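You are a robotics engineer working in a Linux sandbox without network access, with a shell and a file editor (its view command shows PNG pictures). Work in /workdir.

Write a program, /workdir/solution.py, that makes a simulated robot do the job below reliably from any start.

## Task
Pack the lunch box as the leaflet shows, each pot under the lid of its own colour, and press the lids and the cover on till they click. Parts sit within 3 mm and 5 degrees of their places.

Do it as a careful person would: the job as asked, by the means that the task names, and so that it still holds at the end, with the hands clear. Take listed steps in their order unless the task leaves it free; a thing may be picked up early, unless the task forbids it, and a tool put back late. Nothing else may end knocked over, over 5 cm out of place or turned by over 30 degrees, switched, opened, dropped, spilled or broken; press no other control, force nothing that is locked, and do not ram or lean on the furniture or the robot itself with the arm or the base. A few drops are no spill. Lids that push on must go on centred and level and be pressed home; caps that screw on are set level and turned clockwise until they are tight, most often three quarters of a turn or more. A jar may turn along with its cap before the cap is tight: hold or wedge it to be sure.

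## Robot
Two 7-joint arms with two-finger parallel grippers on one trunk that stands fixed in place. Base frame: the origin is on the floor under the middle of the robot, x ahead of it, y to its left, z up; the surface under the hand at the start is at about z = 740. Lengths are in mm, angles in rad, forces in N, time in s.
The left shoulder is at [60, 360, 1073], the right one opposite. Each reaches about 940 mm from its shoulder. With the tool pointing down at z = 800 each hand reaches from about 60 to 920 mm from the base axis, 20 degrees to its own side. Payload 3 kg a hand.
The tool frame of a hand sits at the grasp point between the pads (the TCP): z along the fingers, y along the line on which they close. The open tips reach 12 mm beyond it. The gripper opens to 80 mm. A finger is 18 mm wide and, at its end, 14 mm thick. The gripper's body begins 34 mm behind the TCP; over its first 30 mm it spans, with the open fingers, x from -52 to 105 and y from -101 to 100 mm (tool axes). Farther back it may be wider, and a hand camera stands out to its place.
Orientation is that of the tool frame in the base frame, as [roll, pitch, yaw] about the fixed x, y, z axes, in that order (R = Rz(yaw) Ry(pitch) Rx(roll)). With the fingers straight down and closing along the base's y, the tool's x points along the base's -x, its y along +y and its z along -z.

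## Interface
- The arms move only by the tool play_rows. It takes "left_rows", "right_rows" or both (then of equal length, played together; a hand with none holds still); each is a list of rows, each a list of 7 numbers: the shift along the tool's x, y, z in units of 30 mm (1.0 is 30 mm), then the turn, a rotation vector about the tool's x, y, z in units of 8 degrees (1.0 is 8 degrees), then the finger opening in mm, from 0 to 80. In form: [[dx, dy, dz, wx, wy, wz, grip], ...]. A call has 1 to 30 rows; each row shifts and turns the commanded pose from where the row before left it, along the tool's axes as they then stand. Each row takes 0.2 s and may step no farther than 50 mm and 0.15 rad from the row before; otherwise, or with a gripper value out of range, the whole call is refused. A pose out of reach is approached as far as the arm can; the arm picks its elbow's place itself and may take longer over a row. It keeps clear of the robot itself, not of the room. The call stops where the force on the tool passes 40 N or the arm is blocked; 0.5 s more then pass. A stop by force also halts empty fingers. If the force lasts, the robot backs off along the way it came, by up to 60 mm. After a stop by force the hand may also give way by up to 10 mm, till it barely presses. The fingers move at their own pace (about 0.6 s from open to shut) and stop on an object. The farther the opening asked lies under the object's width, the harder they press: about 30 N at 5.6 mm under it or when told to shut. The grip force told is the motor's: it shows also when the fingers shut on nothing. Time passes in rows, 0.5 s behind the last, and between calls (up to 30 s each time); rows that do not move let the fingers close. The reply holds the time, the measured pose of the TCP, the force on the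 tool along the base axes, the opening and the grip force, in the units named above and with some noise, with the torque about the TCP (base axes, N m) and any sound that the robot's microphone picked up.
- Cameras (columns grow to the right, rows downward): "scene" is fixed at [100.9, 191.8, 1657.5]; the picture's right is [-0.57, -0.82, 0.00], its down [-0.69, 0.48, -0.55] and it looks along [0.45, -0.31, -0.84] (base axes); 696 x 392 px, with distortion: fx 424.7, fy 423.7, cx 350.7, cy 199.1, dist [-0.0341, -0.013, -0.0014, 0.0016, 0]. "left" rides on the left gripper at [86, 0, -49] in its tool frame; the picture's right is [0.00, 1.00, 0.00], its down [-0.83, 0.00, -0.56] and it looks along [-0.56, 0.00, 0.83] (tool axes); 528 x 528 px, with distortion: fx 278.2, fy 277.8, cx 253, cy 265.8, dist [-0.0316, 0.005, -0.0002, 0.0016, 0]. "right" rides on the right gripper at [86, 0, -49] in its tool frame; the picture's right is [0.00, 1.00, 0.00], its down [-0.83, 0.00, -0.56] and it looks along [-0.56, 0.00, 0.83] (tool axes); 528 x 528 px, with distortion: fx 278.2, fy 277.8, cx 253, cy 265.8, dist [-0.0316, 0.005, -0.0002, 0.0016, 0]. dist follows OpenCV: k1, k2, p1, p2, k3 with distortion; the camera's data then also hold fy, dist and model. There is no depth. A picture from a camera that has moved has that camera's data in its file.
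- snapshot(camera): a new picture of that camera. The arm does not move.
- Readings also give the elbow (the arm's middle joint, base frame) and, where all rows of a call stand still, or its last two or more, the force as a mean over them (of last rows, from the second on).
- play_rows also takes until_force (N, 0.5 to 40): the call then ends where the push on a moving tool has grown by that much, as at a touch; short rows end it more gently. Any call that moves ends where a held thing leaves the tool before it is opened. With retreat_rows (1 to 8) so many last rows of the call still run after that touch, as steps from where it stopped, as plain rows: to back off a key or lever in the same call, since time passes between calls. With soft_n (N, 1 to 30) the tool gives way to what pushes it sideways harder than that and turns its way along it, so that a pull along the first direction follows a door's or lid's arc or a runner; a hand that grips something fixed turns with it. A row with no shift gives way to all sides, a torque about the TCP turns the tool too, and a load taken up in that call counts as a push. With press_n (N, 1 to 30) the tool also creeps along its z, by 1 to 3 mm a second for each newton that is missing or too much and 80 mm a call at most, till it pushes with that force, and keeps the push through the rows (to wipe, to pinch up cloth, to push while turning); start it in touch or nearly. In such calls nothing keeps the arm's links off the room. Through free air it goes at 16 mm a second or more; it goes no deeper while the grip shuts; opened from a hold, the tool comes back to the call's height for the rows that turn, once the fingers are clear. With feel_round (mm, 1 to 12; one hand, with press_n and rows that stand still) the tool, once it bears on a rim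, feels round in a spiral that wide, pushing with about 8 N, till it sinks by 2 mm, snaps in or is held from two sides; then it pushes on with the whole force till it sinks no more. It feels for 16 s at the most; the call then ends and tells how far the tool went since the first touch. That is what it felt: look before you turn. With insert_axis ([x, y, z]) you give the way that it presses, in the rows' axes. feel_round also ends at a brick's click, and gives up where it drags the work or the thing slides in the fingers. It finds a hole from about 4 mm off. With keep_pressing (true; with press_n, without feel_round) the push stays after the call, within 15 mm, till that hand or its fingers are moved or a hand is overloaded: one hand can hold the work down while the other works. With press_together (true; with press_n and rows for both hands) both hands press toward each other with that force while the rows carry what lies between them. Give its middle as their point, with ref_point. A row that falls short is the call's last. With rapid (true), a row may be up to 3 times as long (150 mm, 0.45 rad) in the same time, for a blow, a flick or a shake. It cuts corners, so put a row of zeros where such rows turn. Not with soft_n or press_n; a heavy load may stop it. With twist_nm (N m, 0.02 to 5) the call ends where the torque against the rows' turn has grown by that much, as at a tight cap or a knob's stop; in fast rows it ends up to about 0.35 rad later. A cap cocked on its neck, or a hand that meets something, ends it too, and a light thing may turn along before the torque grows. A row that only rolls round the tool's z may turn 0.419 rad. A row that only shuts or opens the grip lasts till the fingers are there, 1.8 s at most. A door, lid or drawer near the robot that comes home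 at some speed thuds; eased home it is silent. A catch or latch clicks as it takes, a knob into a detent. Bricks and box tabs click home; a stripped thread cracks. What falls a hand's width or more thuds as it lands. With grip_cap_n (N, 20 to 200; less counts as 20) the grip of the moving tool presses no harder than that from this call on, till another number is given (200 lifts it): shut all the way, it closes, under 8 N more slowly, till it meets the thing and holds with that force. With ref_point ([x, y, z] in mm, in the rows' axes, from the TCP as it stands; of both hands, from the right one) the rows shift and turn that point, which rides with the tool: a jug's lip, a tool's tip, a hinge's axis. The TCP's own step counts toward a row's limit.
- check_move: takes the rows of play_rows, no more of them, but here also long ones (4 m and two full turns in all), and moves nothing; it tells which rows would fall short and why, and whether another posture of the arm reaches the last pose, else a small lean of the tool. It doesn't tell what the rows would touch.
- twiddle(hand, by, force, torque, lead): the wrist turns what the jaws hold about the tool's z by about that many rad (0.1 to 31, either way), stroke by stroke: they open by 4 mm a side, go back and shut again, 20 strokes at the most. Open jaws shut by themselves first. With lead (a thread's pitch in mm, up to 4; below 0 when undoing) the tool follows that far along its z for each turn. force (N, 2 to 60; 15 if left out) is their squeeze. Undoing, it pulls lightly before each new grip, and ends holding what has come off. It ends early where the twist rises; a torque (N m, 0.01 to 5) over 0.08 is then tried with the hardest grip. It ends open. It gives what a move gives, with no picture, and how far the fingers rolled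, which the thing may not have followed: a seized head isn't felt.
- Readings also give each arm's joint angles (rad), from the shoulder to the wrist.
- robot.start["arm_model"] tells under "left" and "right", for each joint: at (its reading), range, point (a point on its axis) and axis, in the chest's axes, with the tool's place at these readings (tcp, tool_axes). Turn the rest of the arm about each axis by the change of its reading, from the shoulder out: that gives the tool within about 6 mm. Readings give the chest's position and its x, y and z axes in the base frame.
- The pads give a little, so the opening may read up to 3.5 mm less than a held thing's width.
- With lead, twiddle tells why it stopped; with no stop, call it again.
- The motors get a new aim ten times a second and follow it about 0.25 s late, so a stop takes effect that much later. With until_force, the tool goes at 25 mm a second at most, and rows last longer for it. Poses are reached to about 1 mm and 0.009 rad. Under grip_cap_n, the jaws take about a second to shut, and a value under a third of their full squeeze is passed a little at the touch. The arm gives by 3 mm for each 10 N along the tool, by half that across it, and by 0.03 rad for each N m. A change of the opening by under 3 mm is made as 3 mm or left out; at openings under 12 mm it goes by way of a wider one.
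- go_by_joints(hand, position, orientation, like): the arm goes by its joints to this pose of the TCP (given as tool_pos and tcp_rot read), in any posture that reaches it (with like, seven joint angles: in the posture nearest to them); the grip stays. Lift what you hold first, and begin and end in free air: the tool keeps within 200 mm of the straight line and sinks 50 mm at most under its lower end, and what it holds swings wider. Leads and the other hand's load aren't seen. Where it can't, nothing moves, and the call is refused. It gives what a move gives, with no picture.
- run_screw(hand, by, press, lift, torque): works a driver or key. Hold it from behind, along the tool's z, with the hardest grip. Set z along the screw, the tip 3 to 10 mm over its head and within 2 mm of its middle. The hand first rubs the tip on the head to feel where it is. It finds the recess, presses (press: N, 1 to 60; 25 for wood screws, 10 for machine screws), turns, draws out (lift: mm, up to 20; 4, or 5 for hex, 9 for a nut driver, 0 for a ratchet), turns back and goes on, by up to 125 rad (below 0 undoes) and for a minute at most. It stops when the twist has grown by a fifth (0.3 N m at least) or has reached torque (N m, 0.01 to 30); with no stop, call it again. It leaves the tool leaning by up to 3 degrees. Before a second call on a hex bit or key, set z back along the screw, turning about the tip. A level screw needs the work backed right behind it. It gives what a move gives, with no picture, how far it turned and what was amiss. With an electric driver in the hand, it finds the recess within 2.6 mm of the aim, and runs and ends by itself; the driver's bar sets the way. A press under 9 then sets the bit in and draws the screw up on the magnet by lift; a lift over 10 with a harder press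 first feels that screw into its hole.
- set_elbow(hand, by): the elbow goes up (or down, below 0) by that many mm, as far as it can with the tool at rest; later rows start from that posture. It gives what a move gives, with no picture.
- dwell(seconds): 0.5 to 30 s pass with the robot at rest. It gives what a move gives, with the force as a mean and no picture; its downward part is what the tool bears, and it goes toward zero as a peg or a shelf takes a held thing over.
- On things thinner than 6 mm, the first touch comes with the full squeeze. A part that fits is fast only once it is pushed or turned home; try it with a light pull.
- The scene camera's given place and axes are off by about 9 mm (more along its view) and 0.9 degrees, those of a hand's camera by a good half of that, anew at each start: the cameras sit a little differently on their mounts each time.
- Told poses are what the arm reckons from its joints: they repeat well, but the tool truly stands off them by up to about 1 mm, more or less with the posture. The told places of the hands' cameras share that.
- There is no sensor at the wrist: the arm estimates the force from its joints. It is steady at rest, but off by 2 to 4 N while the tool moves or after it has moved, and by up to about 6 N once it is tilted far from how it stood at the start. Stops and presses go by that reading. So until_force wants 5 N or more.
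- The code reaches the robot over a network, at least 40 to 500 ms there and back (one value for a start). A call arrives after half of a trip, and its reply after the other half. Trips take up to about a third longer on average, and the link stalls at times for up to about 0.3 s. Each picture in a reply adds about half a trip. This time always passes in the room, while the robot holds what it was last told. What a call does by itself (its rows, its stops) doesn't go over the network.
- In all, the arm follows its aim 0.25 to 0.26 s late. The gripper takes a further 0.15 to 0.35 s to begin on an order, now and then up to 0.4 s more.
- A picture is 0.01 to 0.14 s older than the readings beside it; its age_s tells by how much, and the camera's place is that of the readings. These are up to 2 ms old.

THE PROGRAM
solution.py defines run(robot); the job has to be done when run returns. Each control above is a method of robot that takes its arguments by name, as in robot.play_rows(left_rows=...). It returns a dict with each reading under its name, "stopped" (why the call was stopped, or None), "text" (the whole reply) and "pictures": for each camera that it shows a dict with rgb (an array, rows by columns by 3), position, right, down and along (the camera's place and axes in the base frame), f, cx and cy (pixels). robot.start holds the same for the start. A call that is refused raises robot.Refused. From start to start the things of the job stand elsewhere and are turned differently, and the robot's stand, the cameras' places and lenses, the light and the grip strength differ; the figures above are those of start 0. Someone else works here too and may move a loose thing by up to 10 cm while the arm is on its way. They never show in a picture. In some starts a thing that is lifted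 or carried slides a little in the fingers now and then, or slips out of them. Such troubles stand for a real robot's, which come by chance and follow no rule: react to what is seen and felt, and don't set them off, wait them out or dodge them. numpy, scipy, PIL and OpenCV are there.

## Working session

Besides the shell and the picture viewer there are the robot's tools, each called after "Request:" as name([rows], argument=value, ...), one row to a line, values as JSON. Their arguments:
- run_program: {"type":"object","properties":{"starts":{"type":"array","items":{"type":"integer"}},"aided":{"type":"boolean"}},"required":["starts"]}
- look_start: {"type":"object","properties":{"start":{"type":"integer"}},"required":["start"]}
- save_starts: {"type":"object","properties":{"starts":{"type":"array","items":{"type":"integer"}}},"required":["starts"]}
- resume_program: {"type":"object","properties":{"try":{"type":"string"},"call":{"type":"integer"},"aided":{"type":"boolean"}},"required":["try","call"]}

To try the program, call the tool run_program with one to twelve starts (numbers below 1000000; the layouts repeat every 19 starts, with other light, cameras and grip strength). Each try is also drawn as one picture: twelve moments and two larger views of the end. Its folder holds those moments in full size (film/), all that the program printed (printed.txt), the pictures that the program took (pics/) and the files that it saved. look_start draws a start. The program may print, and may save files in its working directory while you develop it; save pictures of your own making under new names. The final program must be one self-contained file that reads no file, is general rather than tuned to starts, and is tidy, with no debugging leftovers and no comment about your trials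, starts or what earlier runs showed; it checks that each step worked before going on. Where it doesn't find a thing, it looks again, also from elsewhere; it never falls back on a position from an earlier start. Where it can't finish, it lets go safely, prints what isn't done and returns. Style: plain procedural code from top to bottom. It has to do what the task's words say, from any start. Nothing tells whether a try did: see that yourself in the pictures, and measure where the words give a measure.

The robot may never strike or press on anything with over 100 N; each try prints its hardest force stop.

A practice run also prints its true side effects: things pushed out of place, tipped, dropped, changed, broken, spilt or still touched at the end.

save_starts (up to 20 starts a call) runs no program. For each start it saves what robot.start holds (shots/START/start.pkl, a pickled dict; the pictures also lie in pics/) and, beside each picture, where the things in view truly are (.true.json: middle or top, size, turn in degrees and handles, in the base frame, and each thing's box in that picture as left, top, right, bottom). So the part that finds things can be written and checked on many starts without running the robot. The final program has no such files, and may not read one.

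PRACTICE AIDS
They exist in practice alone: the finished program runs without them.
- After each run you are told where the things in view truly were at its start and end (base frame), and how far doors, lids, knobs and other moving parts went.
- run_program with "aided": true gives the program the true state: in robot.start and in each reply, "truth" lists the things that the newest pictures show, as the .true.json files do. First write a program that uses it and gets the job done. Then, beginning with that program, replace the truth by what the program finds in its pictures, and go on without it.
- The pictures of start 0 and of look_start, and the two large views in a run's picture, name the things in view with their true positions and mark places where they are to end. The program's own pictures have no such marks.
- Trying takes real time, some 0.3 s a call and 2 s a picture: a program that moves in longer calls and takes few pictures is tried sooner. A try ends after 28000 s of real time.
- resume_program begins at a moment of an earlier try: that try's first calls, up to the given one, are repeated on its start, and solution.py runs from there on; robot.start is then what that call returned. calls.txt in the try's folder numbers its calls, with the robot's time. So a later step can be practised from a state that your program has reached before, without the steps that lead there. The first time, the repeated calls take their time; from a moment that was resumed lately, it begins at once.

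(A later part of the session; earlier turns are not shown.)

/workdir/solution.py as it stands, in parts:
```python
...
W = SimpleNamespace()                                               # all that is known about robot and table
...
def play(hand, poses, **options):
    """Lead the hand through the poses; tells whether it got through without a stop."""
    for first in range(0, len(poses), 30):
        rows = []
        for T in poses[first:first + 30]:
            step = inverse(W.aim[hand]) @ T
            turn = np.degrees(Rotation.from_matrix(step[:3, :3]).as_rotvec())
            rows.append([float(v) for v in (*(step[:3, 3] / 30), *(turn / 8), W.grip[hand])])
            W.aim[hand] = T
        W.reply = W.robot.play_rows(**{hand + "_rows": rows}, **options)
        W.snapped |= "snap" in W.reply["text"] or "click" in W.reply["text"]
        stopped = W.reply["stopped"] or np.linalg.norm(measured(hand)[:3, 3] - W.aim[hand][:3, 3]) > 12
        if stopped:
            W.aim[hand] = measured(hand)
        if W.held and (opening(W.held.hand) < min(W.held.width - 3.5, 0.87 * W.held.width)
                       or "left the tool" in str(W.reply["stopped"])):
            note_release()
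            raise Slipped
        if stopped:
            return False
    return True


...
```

```bash
cd /workdir && echo 243; tail -32 runs/050_start243/calls.txt | tr '\n' ';'; echo; echo 244; tail -32 runs/050_start244/calls.txt | tr '\n' ';'; echo; grep -n "^def " solution.py | sed -n '60,200p'
```

```text
243
404 798.1 s snapshot;405 799.7 s play_rows;406 800.0 s snapshot;407 801.6 s play_rows;408 801.9 s snapshot;409 805.8 s play_rows;410 807.1 s play_rows;411 807.4 s snapshot;412 809.3 s play_rows;413 811.0 s play_rows;414 812.6 s play_rows;415 814.7 s play_rows;416 816.5 s play_rows;417 818.8 s play_rows;418 820.3 s play_rows;419 823.1 s play_rows;420 823.5 s snapshot;421 825.3 s play_rows;422 827.4 s play_rows;423 829.1 s play_rows;424 830.7 s play_rows;425 832.4 s play_rows;426 834.1 s play_rows;427 836.3 s play_rows;428 839.9 s play_rows;429 841.7 s play_rows;430 844.2 s play_rows;431 846.0 s play_rows;432 847.2 s play_rows;433 847.6 s snapshot;434 853.0 s play_rows;435 854.5 s go_by_joints;
244
467 790.0 s play_rows;468 791.2 s play_rows;469 791.3 s snapshot;470 792.5 s play_rows;471 792.6 s snapshot;472 795.6 s play_rows;473 796.6 s play_rows;474 796.7 s snapshot;475 798.2 s play_rows;476 799.7 s play_rows;477 801.1 s play_rows;478 802.9 s play_rows;479 804.6 s play_rows;480 806.6 s play_rows;481 807.9 s play_rows;482 810.5 s play_rows;483 810.6 s snapshot;484 812.0 s play_rows;485 813.9 s play_rows;486 815.4 s play_rows;487 816.9 s play_rows;488 818.3 s play_rows;489 819.7 s play_rows;490 822.0 s play_rows;491 825.3 s play_rows;492 826.9 s play_rows;493 829.1 s play_rows;494 830.7 s play_rows;495 831.7 s play_rows;496 831.8 s snapshot;497 837.0 s play_rows;498 838.1 s go_by_joints;
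506:def in_picture(view, pixels):
513:def fingers(width, margin=1.5):
524:def crosses(eye, points, T, shape, far):
535:def hidden(view, points, ignore=()):
547:def visible_outline(view, name, T, spacing=3.0):
582:def find_edges(view, name, T, reach):
612:def misfit(edges, T, mount=None):
616:def support(views, name, T, tolerance=1.5):
626:def belief(views, name, T):
639:def fit(views, name, T, reaches=(12, 6, 3, 2), free=SLIDING, about=None):
662:def paint(image, spots, value):
666:def patches(view, name):
681:def footprint(view, border, level):
687:def extent(name):
691:def guesses(view, name):
701:def detect(views, name):
719:def sightings(views, name):
737:def fallen_guesses(views, name):
759:def settled(views, name, T):
767:def locate(views, name, hints=()):
778:def mark_contrasts(views, name, T):
794:def right_way_up(views, name, T):
802:def find_box(views):
809:def box_way_round(views, T):
823:def fit_mount(hand, found, T, scale, turning):
838:def calibrate(hand, far, close, box):
862:def map_clutter(views):
895:def height_map(ignore=()):
906:def sheet(xs, ys, z):
919:def finger_points(width):
925:def headroom(heights, points):
932:def awkwardness(hand, T, width, maps):
946:def room_maps(name):
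951:def taken_up(name, points):
960:def crowding(name, T, width=0.0, slack=0.0):
967:def clearance(hand, T, heights):
977:def in_the_clear(hand, T):
983:def travel(hand, target):
1005:def survey(shift=(0, 0)):
1017:def circle(hand, T, height, stations):
1029:def get_bearings():
1056:def note(name, T):
1065:def spot(view, name):
1075:def examine(name, T):
1083:def search(name):
1102:def plan(kind, cost, hand, start, grasp, width=0.0, slack=0.0, goal=None, second=None):
1109:def cheapest(ways):
1113:def grasp_pose(name, side=0.0, lean=0.0):
1119:def stances(name, T, boxed):
1127:def seat_of(name):
1131:def in_box(T):
1136:def in_order(name, T):
1143:def best_pose(hand, poses, grasp, width, maps):
1149:def best_way(name, source, places=None, leans=(0,)):
1163:def free_places(name):
1180:def pinches(name):
1197:def spares_palm(name, grasp):
1201:def resting(name, grasp, place=np.eye(4)):
1207:def second_grasp(name, first):
1219:def best_rescue(name, source):
1239:def best_scoop(name, source):
1259:def best_lift(name, source):
1276:def best_drag(name, source):
1310:def choose_way(name):
1326:def depth(name, tool):
1331:def way_out(tool):
1337:def over(name, tool, margin):
1342:def approach(name, way):
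1360:def shut_on(hand, least, most):
1368:def note_hold(name, hand, T, grasp, width):
1374:def take(name, way):
1396:def drag(name, way):
1414:def let_go():
1422:def check_hold(view):
1435:def set_aside():
1449:def meeting(giver, first, second):
1462:def hand_over(second):
1492:def sight_seat(name):
1515:def insert(name):
1538:def centre(name):
1548:def press(hand, forces):
1557:def fasten(name):
1579:def note_seated(name):
1586:def look_at_box():
1598:def shows(view, name):
1608:def astray(name):
1615:def lies_in_place(name):
1621:def tidy(names):
1636:def verified(name):
1652:def deliver(name):
1688:def pack(name):
1704:def run(robot):
```

```bash
cd /workdir && sed -n '1330,1722p' solution.py
```

```text
def way_out(tool):
    """The steepest direction along the pads, scaled to a rise of one."""
    up = UP - tool[:3, 1] * tool[2, 1]
    return up / up[2]


def over(name, tool, margin):
    """A tool's pose at a thing, drawn back till the finger tips are by a margin above it."""
    return shifted(tool, *way_out(tool) * (depth(name, tool) + margin))


def approach(name, way):
    """Hover over a thing and look at it; tells whether it is where it was thought to be.

    A fallen thing has just been seen from all sides, and may well be hidden from here.
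    """
    take_turn(way.hand)
    W.things[name], W.grip[way.hand] = way.start, way.width + way.slack
    arrived = travel(way.hand, over(name, way.start @ way.grasp, 28))
    if not arrived:
        rise(way.hand, 50)
    seen = spot(snapshot(way.hand), name) or arrived and not in_order(name, way.start)
    if not (arrived and seen):                                       # next time from another side
        W.failed.append(way.start @ way.grasp)
    if not seen:
        search(name)
    return arrived and seen


def shut_on(hand, least, most):
    """Shut the fingers; tells whether something of about such a width is between them."""
    set_grip(hand, 0)
    if W.reply["stopped"]:                                           # a jolt halts the fingers
        set_grip(hand, 0)
    return least - 2.5 < opening(hand) + 0.7 < most + 2.5


def note_hold(name, hand, T, grasp, width):
    """Note that a hand has shut on a thing at a pose, and so has drawn it to the middle between its fingers."""
    pose = inverse(measured(hand)) @ T
    W.held = SimpleNamespace(name=name, hand=hand, pose=shifted(pose, dy=-(pose @ grasp)[1, 3]), width=width)


def take(name, way):
    """Take hold of a thing; tells whether the fingers have it."""
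    hand, least, most = way.hand, way.width, way.width
    if way.kind == "scoop":                                          # it may turn between the pads
        least, most = min(KIT[name].hold.width, KIT[name].size[2]), way.width + 4
    if not approach(name, way):
        return False
    goal = W.things[name] @ way.grasp
    if line_up(hand, over(name, goal, 4), 0.4 if way.width < 10 else 1.0):
        lower(hand, goal[2, 3], along=way_out(goal))
    if measured(hand)[2, 3] < goal[2, 3] + 2.5 and shut_on(hand, least, most):
        W.homes.setdefault(name, W.things[name])
        note_hold(name, hand, W.things.pop(name), way.grasp, least)
        return True
    W.failed.append(goal)
    set_grip(hand, way.width + way.slack)
    move(hand, over(name, goal, 28), step=6)
    if not in_order(name, way.start):
        search(name)
    return False


def drag(name, way):
    """Bear lightly on a thing and draw it along."""
    hand = way.hand
    if not approach(name, way):
        return
    touch = W.things[name] @ way.grasp
    if move(hand, shifted(touch, dz=8), step=8, until_force=8) and not lower(hand, touch[2, 3] - 16, step=1.0):
        move(hand, shifted(W.aim[hand], dz=-1.5))
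        before = measured(hand)
        move(hand, shifted(W.aim[hand], *(way.goal - way.start)[:2, 3]), step=4, until_force=14)
        W.things[name] = shifted(W.things[name], *(measured(hand) - before)[:2, 3])
    else:
        W.failed.append(touch)
    rise(hand, 40)
    if leaning(way.start):
        search(name)


def let_go():
    """Open the fingers a little and draw them up past the thing."""
    held = W.held
    note_release()
    set_grip(held.hand, max(held.width, opening(held.hand)) + KIT[held.name].hold.slack)
    rise(held.hand, depth(held.name, W.aim[held.hand]) + 14, step=4)


def check_hold(view):
    """Correct the pose of the held thing from a picture; it counts as sunk or tipped only if that shows clearly.

    A divider is seen edge on, which does not tell its height.
    """
    name, T, pads = W.held.name, view.tool @ W.held.pose, view.tool @ frame(z=6)
    loose, proof = (SLIDING + ("pitch",), 0.04) if KIT[name].rest else (FLOATING, 0.2)
    fits = [(fit([view], name, T, (8, 4, 2, 2), SLIDING, pads), proof)]
    fits += [(fit([view], name, T, reaches, loose, pads), 0) for reaches in ((24, 12, 6, 3, 2), (10, 5, 3, 2), (4, 2))]
    T, _ = max(fits, key=lambda entry: support([view], name, entry[0], 1.0)[0] + entry[1])
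    W.held.pose = inverse(view.tool) @ T


def set_aside():
    """Put the held thing on a free place, else where it came from."""
    name, hand, grasp = W.held.name, W.held.hand, inverse(W.held.pose)
    poses = [resting(name, grasp, place) for place in free_places(name) or stances(name, W.homes[name], False)]
    pose = best_pose(hand, poses, grasp, W.held.width + 8, room_maps(name))[1]
    goal = pose @ grasp
    travel(hand, shifted(goal, dz=20))
    line_up(hand, shifted(goal, dz=12), 3)
    spare = apply(goal, finger_points(W.held.width))[:, 2].min() - TABLE
    lower(hand, goal[2, 3] - min(2, spare - 2), step=1.5)
    let_go()
    W.things[name] = frame(*pose[:3, 3], heading(pose)) if tilt(pose) < 5 else pose


def meeting(giver, first, second):
    """A thing's pose in mid-air at which two hands with these grasps come at it from their own sides.

    All of it is pitched, as no wrist can turn a camera to the far side.
    """
    down = first[:3, 2] + second[:3, 2] + 0.1 * (first[:3, 0] + second[:3, 0])
    left = (first[:3, 2] - second[:3, 2]) * (1 if giver == "right" else -1)
    T = np.eye(4)
    T[:3, :3] = Rotation.align_vectors([(0, 1, 0), -UP], [100 * left, down])[0].as_matrix()
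    T[:3, 3] = -apply(T, (first[:3, 3] + second[:3, 3]) / 2)
    return frame(500, 0, TABLE + 100 + 0.45 * slant(first), pitch=28) @ T


def hand_over(second):
    """Pass the held thing to the other hand, if that gets hold of it; the empty hand goes out of the way."""
    name, giver, taker, heights = W.held.name, W.held.hand, OTHER[W.held.hand], height_map()
    grasps, width = {giver: inverse(W.held.pose), taker: second}, KIT[name].hold.width
    T = meeting(giver, grasps[giver], second)
    T = shifted(T, dz=np.clip(20 - min(clearance(hand, T @ grasps[hand], heights) for hand in HANDS), 0, 120))
    aside = {hand: shifted(plumb(T @ grasps[hand]), dy=170 if hand == "left" else -170) for hand in HANDS}
    W.grip[taker] = min(width + 24, 80)
    try:
        if all(travel(hand, aside[hand]) for hand in (giver, taker)) and move(giver, T @ grasps[giver]):
            T = measured(giver) @ W.held.pose
            if (move(taker, *(T @ second @ frame(z=z) for z in (-100, -30)))
                    and move(taker, T @ second, step=3, until_force=9) and shut_on(taker, width, width)):
                note_hold(name, taker, T, second, width)
    finally:
        for hand in HANDS:
            if not W.held or W.held.hand != hand:
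                set_grip(hand, opening(hand) + 16)
                move(hand, W.aim[hand] @ frame(z=-100), aside[hand], step=20)
    move(W.held.hand, aside[W.held.hand])
    take_turn(W.held.hand)


# ---------------------------------------------------------------- into the box

NUDGES = ((0, 0, 0), (0, 0, 0), (1, 0, 0), (-1, 0, 0), (0, 1, 0), (0, -1, 0))    # x, y and yaw, in units of room
ENDWISE = ((2, 0, 0), (-2, 0, 0), (0, 0, 0.7), (0, 0, -0.7), (3, 0, 0), (-3, 0, 0), (4, 0, 0), (-4, 0, 0))
ASLANT = tuple(product((1.2, -1.2), (1.2, -1.2), (0,)))


def sight_seat(name):
    """Hover over the box and look at it and at the held thing; gives the pose that this is to take, or None."""
    hand, pot = W.held.hand, name.replace("lid", "pot")
    for _ in range(3):
        take_turn(hand)
        grasp = inverse(W.held.pose)
        cost, seat = best_pose(hand, stances(name, seat_of(name), True), grasp, 0, room_maps(name))
        turn = inverse(seat_of(name)) @ seat
        offset = (W.things["box"] - seat)[:2, 3] if pot == name else -50 * (seat @ grasp)[:2, 0]
        hover = at_height(shifted(seat, *offset), TABLE + 72) @ grasp
        if not (np.isfinite(cost) and travel(hand, in_the_clear(hand, hover))):
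            break
        view = snapshot(hand)
        check_hold(view)
        box_shows = name == "cover" or spot(view, "box")
        if pot != name and (spot(view, pot) or box_shows):
            return frame(*W.things[pot][:3, 3], heading(seat_of(name) @ turn))
        if box_shows:
            return seat_of(name) @ turn
        search("box")
    return None


def insert(name):
    """Set the held thing into its seat; tells whether it went all the way down."""
    hand, way = W.held.hand, KIT[name].way_in
    for nudge in NUDGES + (ENDWISE if KIT[name].rest else ASLANT):
        seat = sight_seat(name)
        if seat is None:
            break
        x, y, yaw = way.room * np.array(nudge)
        high, entry, stop = (at_height(seat @ frame(x, y, 0, yaw), TABLE + z) @ inverse(W.held.pose)
                             for z in (64, way.entry, way.stop))
        if (move(hand, high, step=5, until_force=12)
                and line_up(hand, shifted(entry, dz=2.5), 0.38 * way.room, W.held.pose)):
            lower(hand, stop[2, 3] - 1, step=1.0)
        reached = (measured(hand) @ W.held.pose)[2, 3] - TABLE
        if reached < way.stop + way.short:
            return True
        move(hand, high, step=6)
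        early = reached - (way.entry if reached > way.entry - 1.5 else RIM)
        if 1.5 < early < 8:                                          # it hangs lower in the fingers than was thought
            W.held.pose = W.held.pose @ frame(z=-early)
    return False


def centre(name):
    """Lift the held thing a little within the box and set it down again right on its place."""
    hand, now = W.held.hand, measured(W.held.hand) @ W.held.pose
    seat = min(stances(name, seat_of(name), True), key=lambda T: abs(wrap(heading(T) - heading(now))))
    goal = at_height(seat, now[2, 3]) @ inverse(W.held.pose)
    rise(hand, 3)
    line_up(hand, shifted(goal, dz=3), 0.5, W.held.pose, above=4)
    lower(hand, goal[2, 3] - 0.5, step=1.0)


def press(hand, forces):
    """Push straight down, harder each time; tells whether the click was heard."""
    for force in forces:
        lower(hand, measured(hand)[2, 3] - 28, force, step=1.0)
        if W.snapped:
            return True
    return False


def fasten(name):
    """Press the held lid or cover home and let it go; if it has not clicked, press on its middle."""
    hand, height = W.held.hand, KIT[name].size[2]
    if press(hand, (26,)):
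        W.packed.append(name)
        if name != "cover":                                          # a hard push drags the pot aside
            centre(name)
    let_go()
    if name not in W.packed:
        x, y, z = W.things[name][:3, 3]
        move(hand, hand_pose(x, y, z + height + TIP + 10, heading(W.aim[hand])))
        set_grip(hand, 0)
        if press(hand, (26, 36)) or abs(measured(hand)[2, 3] - TIP - height - seat_of(name)[2, 3]) < 1:
            W.packed.append(name)
        rise(hand, 15)


# ---------------------------------------------------------------- checking what is packed

LEEWAY = {"pot": 3.5, "lid": 1.4, "spoon": 1.6}                      # the rest are held in place by the box


def note_seated(name):
    T = W.things[name]
    W.things[name] = frame(*T[:2, 3], seat_of(name)[2, 3], heading(T))
    if name.endswith("lid"):
        W.things[name.replace("lid", "pot")] = at_height(W.things[name], TABLE + FLOOR)


def look_at_box():
    """A picture of the whole box from above, with its pose brought up to date as long as it is open."""
    for _ in range(3):
        W.grip[W.hand] = 80.0
        travel(W.hand, in_the_clear(W.hand, hand_pose(*W.things["box"][:2, 3], TABLE + 105, heading(W.aim[W.hand]))))
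        view = snapshot(W.hand)
        if "cover" in W.packed or spot(view, "box"):
            break
        search("box")
    return view


def shows(view, name):
    """Correct a packed thing's pose from a picture; tells whether it is there, and a spoon the right way up."""
    T = fit([view], name, W.things[name], (8, 4, 2, 2))
    share, expected = support([view], name, T, 2.5)
    if share < 0.3 or expected < 20 or name == "spoon" and tilt(right_way_up([view], name, T)) > 90:
        return False
    W.things[name] = T
    return True


def astray(name):
    """How far a thing is from its seat, as a share of its leeway."""
    error = inverse(seat_of(name)) @ W.things[name]
    turn = wrap(heading(error), KIT[name].period) if KIT[name].period else 0.0
    return max(np.linalg.norm(error[:2, 3]), abs(turn) * 0.6) / LEEWAY.get(kind_of(name), np.inf)


def lies_in_place(name):
    """Whether a thing was last seen upright at its own seat and all the way down."""
    T = W.things[name]
    return in_box(T) and in_order(name, T) and astray(name) < 1 and T[2, 3] < seat_of(name)[2, 3] + 6


def tidy(names):
    """Look at packed things and centre those that are off their places; tells whether all of them show."""
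    for _ in range(2 + len(names)):
        view = look_at_box()
        showing = [name for name in names if shows(view, name)]
        name = max(showing, key=astray, default=None)
        if name is None or astray(name) < 1:
            break
        if take(name, best_way(name, W.things[name])):
            centre(name)
            let_go()
            note_seated(name)
    return showing == names


def verified(name):
    """Look at a thing just packed.  A lid that has clicked is on its pot; anything else has to show there."""
    note_seated(name)
    if tidy([name]) or name.endswith("lid"):
        return True
    W.packed.remove(name)
    if name == "cover":
        raise Trouble("the cover has clicked, but does not show on the box")
    search(name)
    if lies_in_place(name):
        W.packed.append(name)
    return name in W.packed


# ---------------------------------------------------------------- the job

def deliver(name):
    """One go at bringing a thing to its seat, or to a place from which that is easier."""
    if name not in W.things:
        search(name)
    if name == "ice pack" and lies_in_place(name):                   # it has slid in; no finger fits beside it there
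        W.packed.append(name)
        return
    way = choose_way(name)
    if not np.isfinite(way.cost):
        raise Trouble(f"the {name} is out of reach")
    if way.kind == "drag":
        drag(name, way)
        return
    if name == "cover" and way.kind == "pack":
        take_turn(way.hand)
        tidy([colour + " lid" for colour in COLOURS])
        pack("spoon")                                                # it lies loose, and may have been knocked
    if not take(name, way):
        return
    if KIT[name].rest and in_box(way.start):                         # a divider that is askew jams and lifts the box
        move(way.hand, shifted(plumb(W.aim[way.hand]), dz=8), step=2)
    rise(way.hand, 24, step=4)
    if way.second is not None:
        hand_over(way.second)
    W.snapped = False
    if way.kind != "pack" or not insert(name):
        set_aside()
        if way.kind == "scoop" or tilt(W.things[name]) > 5:
            search(name)
    elif name.endswith(("lid", "cover")):
        fasten(name)
    else:
        let_go()
        W.packed.append(name)


def pack(name):
    """Bring one thing to its seat, with a fresh look and a fresh plan after each mishap."""
    W.failed = []
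    for _ in range(14):
        try:
            if name not in W.packed:
                deliver(name)
            if name in W.packed and verified(name):
                return
        except Slipped:
            rise(W.hand, 40)
            if name not in W.packed:
                search(name)
    raise Trouble(f"the {name} did not go into its place")


def run(robot):
    W.robot, W.reply, W.hand, W.held, W.snapped = robot, robot.start, "right", None, False
    W.packed, W.failed, W.homes = [], [], {}
    W.reading_offset = {hand: np.zeros(3) for hand in HANDS}
    W.equations = {hand: 0.3 * np.eye(5, 6) for hand in HANDS}       # to begin with, the shifts are taken to be small
    W.aim = {hand: measured(hand) for hand in HANDS}
    W.grip = {hand: 80.0 for hand in HANDS}
    W.mount = {hand: np.eye(4) for hand in HANDS}
    try:
        get_bearings()
        for name in STEPS:
            pack(name)
    except (Trouble, robot.Refused) as trouble:
        print(f"Stopped: {trouble}.  Not packed:", ", ".join(name for name in STEPS if name not in W.packed))
        if W.held:
            with suppress(Slipped):
                set_aside()
    for hand in HANDS:
        park(hand)
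```

View /workdir/runs/050_start243/film.png

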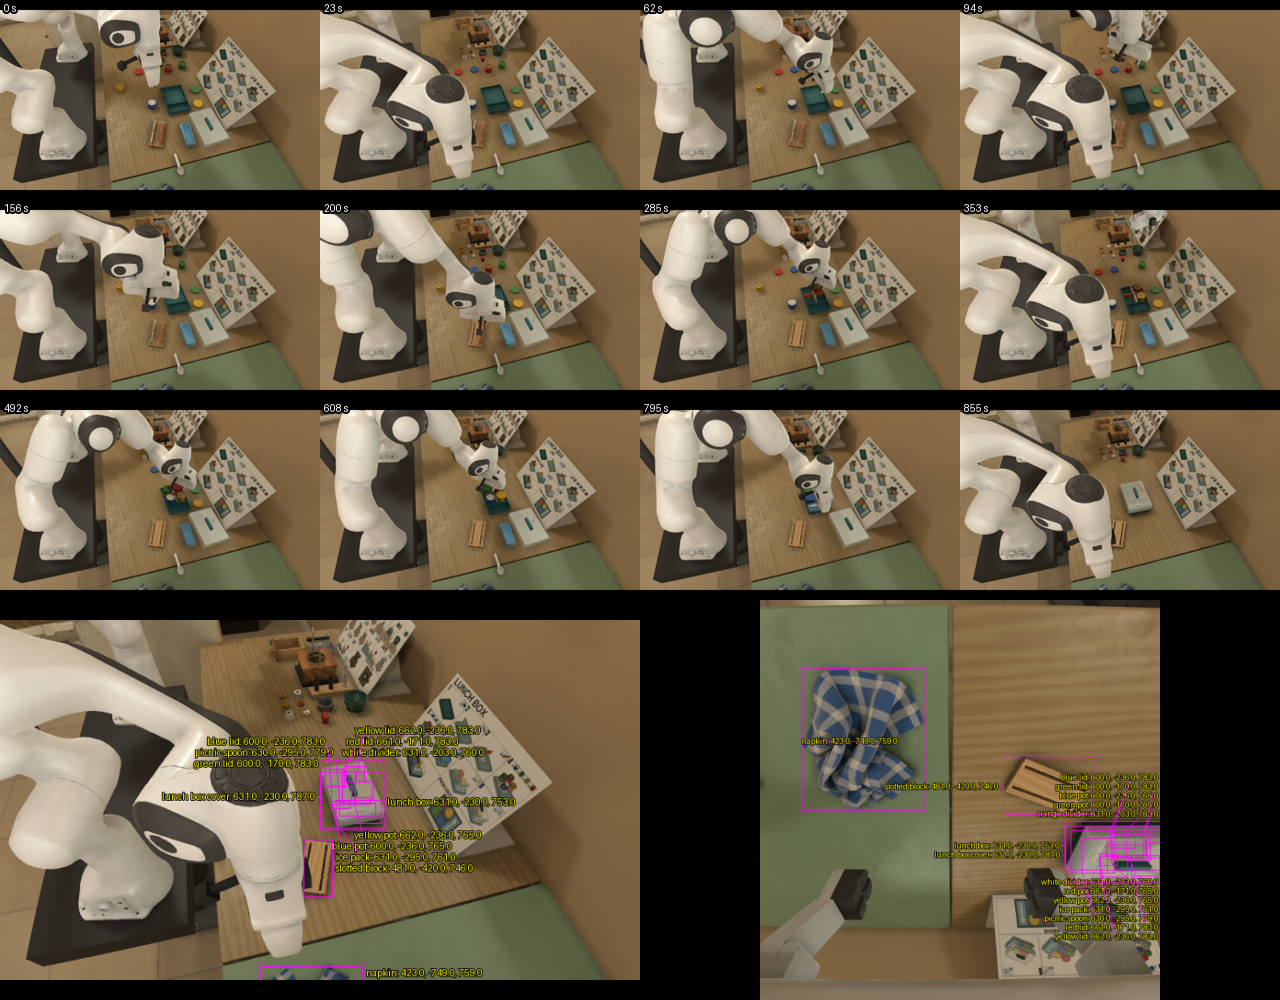

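```bash
cd /workdir && python3 - <<'E'
s=open('solution_final_v4.py').read()
old='''        W.snapped |= "snap" in W.reply["text"] or "click" in W.reply["text"]
'''
new=old+'''        import traceback
        f = np.linalg.norm(W.reply[hand + "_force"])
        if (W.reply["stopped"] and (f > 18 or "until_force" not in options)) or f > 25:
            print(round(W.reply["t"], 1), hand, [x.name for x in traceback.extract_stack()[-5:-1]], options, "held", W.held and W.held.name,
                  np.round(W.reply[hand + "_tool_pos"]), np.round(W.reply[hand + "_force"], 1), "snapped", W.snapped, W.reply["stopped"])
'''
assert s.count(old)==1
open('solution.py','w').write(s.replace(old,new))
E
python3 -c "import ast;ast.parse(open('/workdir/solution.py').read())" && echo ok
```

```text
ok
```

Request:
run_program(starts=[243])

```text
start 243: the program ran to its end; ended at 884 s after 451 calls; force stops 0; side effects: none; picture: runs/051_start243/film.png
truly, at the start (base frame, mm): lunch box middle [630.0, -230.0, 753.0], turned -90.0 degrees; white divider middle [462.0, -412.0, 760.0], turned -112.0 degrees; orange divider middle [501.0, -428.0, 760.0], turned -112.0 degrees; red pot middle [661.0, 21.0, 761.0], turned 78.0 degrees; yellow pot middle [330.0, -68.0, 761.0], turned -107.0 degrees; green pot middle [761.0, 34.0, 761.0], turned -53.0 degrees; blue pot middle [492.0, -242.0, 761.0], turned -165.0 degrees; ice pack middle [622.0, -466.0, 757.0], turned -2.0 degrees; picnic spoon middle [535.0, -593.0, 746.0], turned -178.0 degrees; red lid middle [465.0, 52.0, 746.0], turned -49.0 degrees; yellow lid middle [749.0, -291.0, 746.0], turned -72.0 degrees; green lid middle [772.0, -187.0, 746.0], turned 61.0 degrees; blue lid middle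 [572.0, 53.0, 746.0], turned -55.0 degrees; lunch box cover middle [736.0, -451.0, 768.0], turned -86.0 degrees; grinding cone middle [530.0, 185.0, 753.0], turned -90.0 degrees; dome nut middle [592.0, 185.0, 751.0], turned -90.0 degrees
truly, at the end (base frame, mm): lunch box middle [631.0, -230.0, 753.0], turned -90.0 degrees; white divider middle [631.0, -204.0, 760.0], turned -90.0 degrees; orange divider middle [631.0, -204.0, 760.0], turned 180.0 degrees; red pot middle [662.0, -171.0, 765.0], turned 47.0 degrees; yellow pot middle [661.0, -237.0, 765.0], turned -156.0 degrees; green pot middle [600.0, -171.0, 765.0], turned -34.0 degrees; blue pot middle [600.0, -237.0, 765.0], turned -180.0 degrees; ice pack middle [630.0, -297.0, 761.0], turned -90.0 degrees; picnic spoon middle [630.0, -296.0, 779.0], turned -90.0 degrees; red lid middle [662.0, -171.0, 783.0], turned -91.0 degrees; yellow lid middle [661.0, -237.0, 783.0], turned 9.0 degrees; green lid middle [600.0, -171.0, 783.0], turned 91.0 degrees; blue lid middle [600.0, -237.0, 783.0], turned -86.0 degrees; lunch box cover middle [631.0, -230.0, 787.0], turned -90.0 degrees; napkin middle [423.0, -749.0, 759.0], its own corners [[512.0, -709.0, 741.0], [508.0, -807.0, 744.0], [405.0, -842.0, 741.0], [366.0, -638.0, 743.0]], 25% lying open; slotted block middle [481.0, -420.0, 746.0], turned -112.0 degrees
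```

```bash
cd /workdir && cp solution_final_v4.py solution.py && cmp solution.py runs/050_start251/solution.py && echo restored && python3 lint.py; cut -c1-330 runs/051_start243/printed.txt
```

```text
restored
unused ['run']
long []
```

```bash
cd /workdir && ls -la runs/051_start243; grep -c traceback runs/051_start243/solution.py; python3 - <<'E'
import re
def load(d):
    return [(int(a),float(b),c) for a,b,c in (re.match(r'(\d+) ([\d.]+) s (\w+)',l).groups() for l in open(f'runs/{d}/calls.txt') if l.strip())]
for d in ('050_start243','051_start243'):
    L=load(d); out=[];n=0;k=0
    for i,t,c in L:
        if c=='snapshot': out.append(f'{k}:{n}@{t:.0f}'); n=0;k+=1
        else: n+=1
    print(d,' '.join(out))
E
```

```text
total 1472
drwxr-xr-x   4 agent agent    4096 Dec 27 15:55 .
drwxr-xr-x 232 agent agent   12288 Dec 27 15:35 ..
-rw-r--r--   1 agent agent    9710 Jan  1  1970 calls.txt
drwxr-xr-x   2 agent agent    4096 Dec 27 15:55 film
-rw-r--r--   1 agent agent 1386660 Jan  1  1970 film.png
drwxr-xr-x   2 agent agent    4096 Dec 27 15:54 pics
-rw-r--r--   1 agent agent       0 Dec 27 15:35 printed.txt
-rw-r--r--   1 agent agent   80490 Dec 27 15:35 solution.py
2
050_start243 0:4@8 1:1@12 2:1@15 3:1@18 4:4@29 5:1@34 6:1@37 7:1@40 8:1@43 9:2@51 10:3@56 11:3@63 12:1@67 13:2@71 14:2@77 15:5@97 16:2@100 17:2@106 18:1@110 19:2@114 20:2@120 21:5@159 22:8@175 23:9@197 24:2@202 25:7@216 26:14@248 27:2@253 28:7@267 29:11@295 30:2@300 31:7@315 32:11@341 33:4@356 34:8@372 35:11@397 36:5@414 37:7@427 38:10@452 39:2@457 40:7@472 41:14@501 42:2@505 43:14@529 44:2@535 45:8@551 46:17@584 47:2@588 48:7@602 49:14@630 50:2@634 51:12@655 52:2@660 53:7@674 54:15@705 55:2@710 56:8@726 57:15@757 58:2@763 59:8@779 60:9@798 61:1@800 62:1@802 63:2@807 64:8@824 65:12@848
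051_start243 0:4@8 1:1@12 2:1@15 3:1@18 4:4@28 5:1@32 6:1@35 7:1@39 8:1@42 9:2@50 10:3@55 11:3@62 12:1@66 13:2@70 14:2@76 15:5@96 16:2@99 17:2@105 18:1@109 19:2@113 20:2@119 21:5@157 22:8@173 23:9@196 24:2@201 25:8@217 26:10@242 27:2@247 28:7@262 29:10@288 30:2@293 31:7@308 32:11@334 33:4@349 34:7@364 35:9@387 36:5@404 37:7@418 38:10@442 39:2@447 40:7@462 41:15@493 42:2@496 43:14@520 44:2@526 45:8@542 46:21@582 47:2@586 48:8@602 49:14@631 50:2@636 51:7@650 52:15@681 53:2@686 54:7@702 55:11@726 56:2@732 57:8@749 58:9@769 59:2@773 60:15@798 61:1@800 62:2@804 63:14@829 64:1@831 65:2@835 66:7@850 67:14@877
```

```bash
cd /workdir && for d in 050_start243 051_start243; do echo $d; awk '$2>200 && $2<256' runs/$d/calls.txt | awk '{if(p)printf "%s:%.1f%s ", $1,$2-p,($4=="snapshot"?"S":""); p=$2} END{print ""}'; done; cmp solution.py solution_final_v4.py && echo "final file in place"; grep -n -E "open\(|import (os|sys|pickle|json|traceback)|truth|imwrite" solution.py
```

```text
050_start243
90:1.3 91:0.3S 92:1.9 93:1.7 94:2.0 95:1.9 96:2.3 97:1.4 98:2.9 99:0.3S 100:2.7 101:1.7 102:1.6 103:1.7 104:1.7 105:1.6 106:1.7 107:1.7 108:6.8 109:2.1 110:2.3 111:2.6 112:1.5 113:1.5 114:0.3S 115:3.3 116:1.3 117:0.3S 118:1.9 
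051_start243
91:0.4S 92:1.8 93:1.7 94:1.7 95:2.3 96:1.8 97:2.3 98:1.4 99:2.9 100:0.3S 101:2.8 102:1.6 103:1.8 104:1.6 105:6.9 106:2.3 107:2.2 108:2.7 109:1.5 110:1.4 111:0.4S 112:3.3 113:1.3 114:0.4S 115:1.8 116:1.7 117:1.9 118:2.4 
final file in place
```

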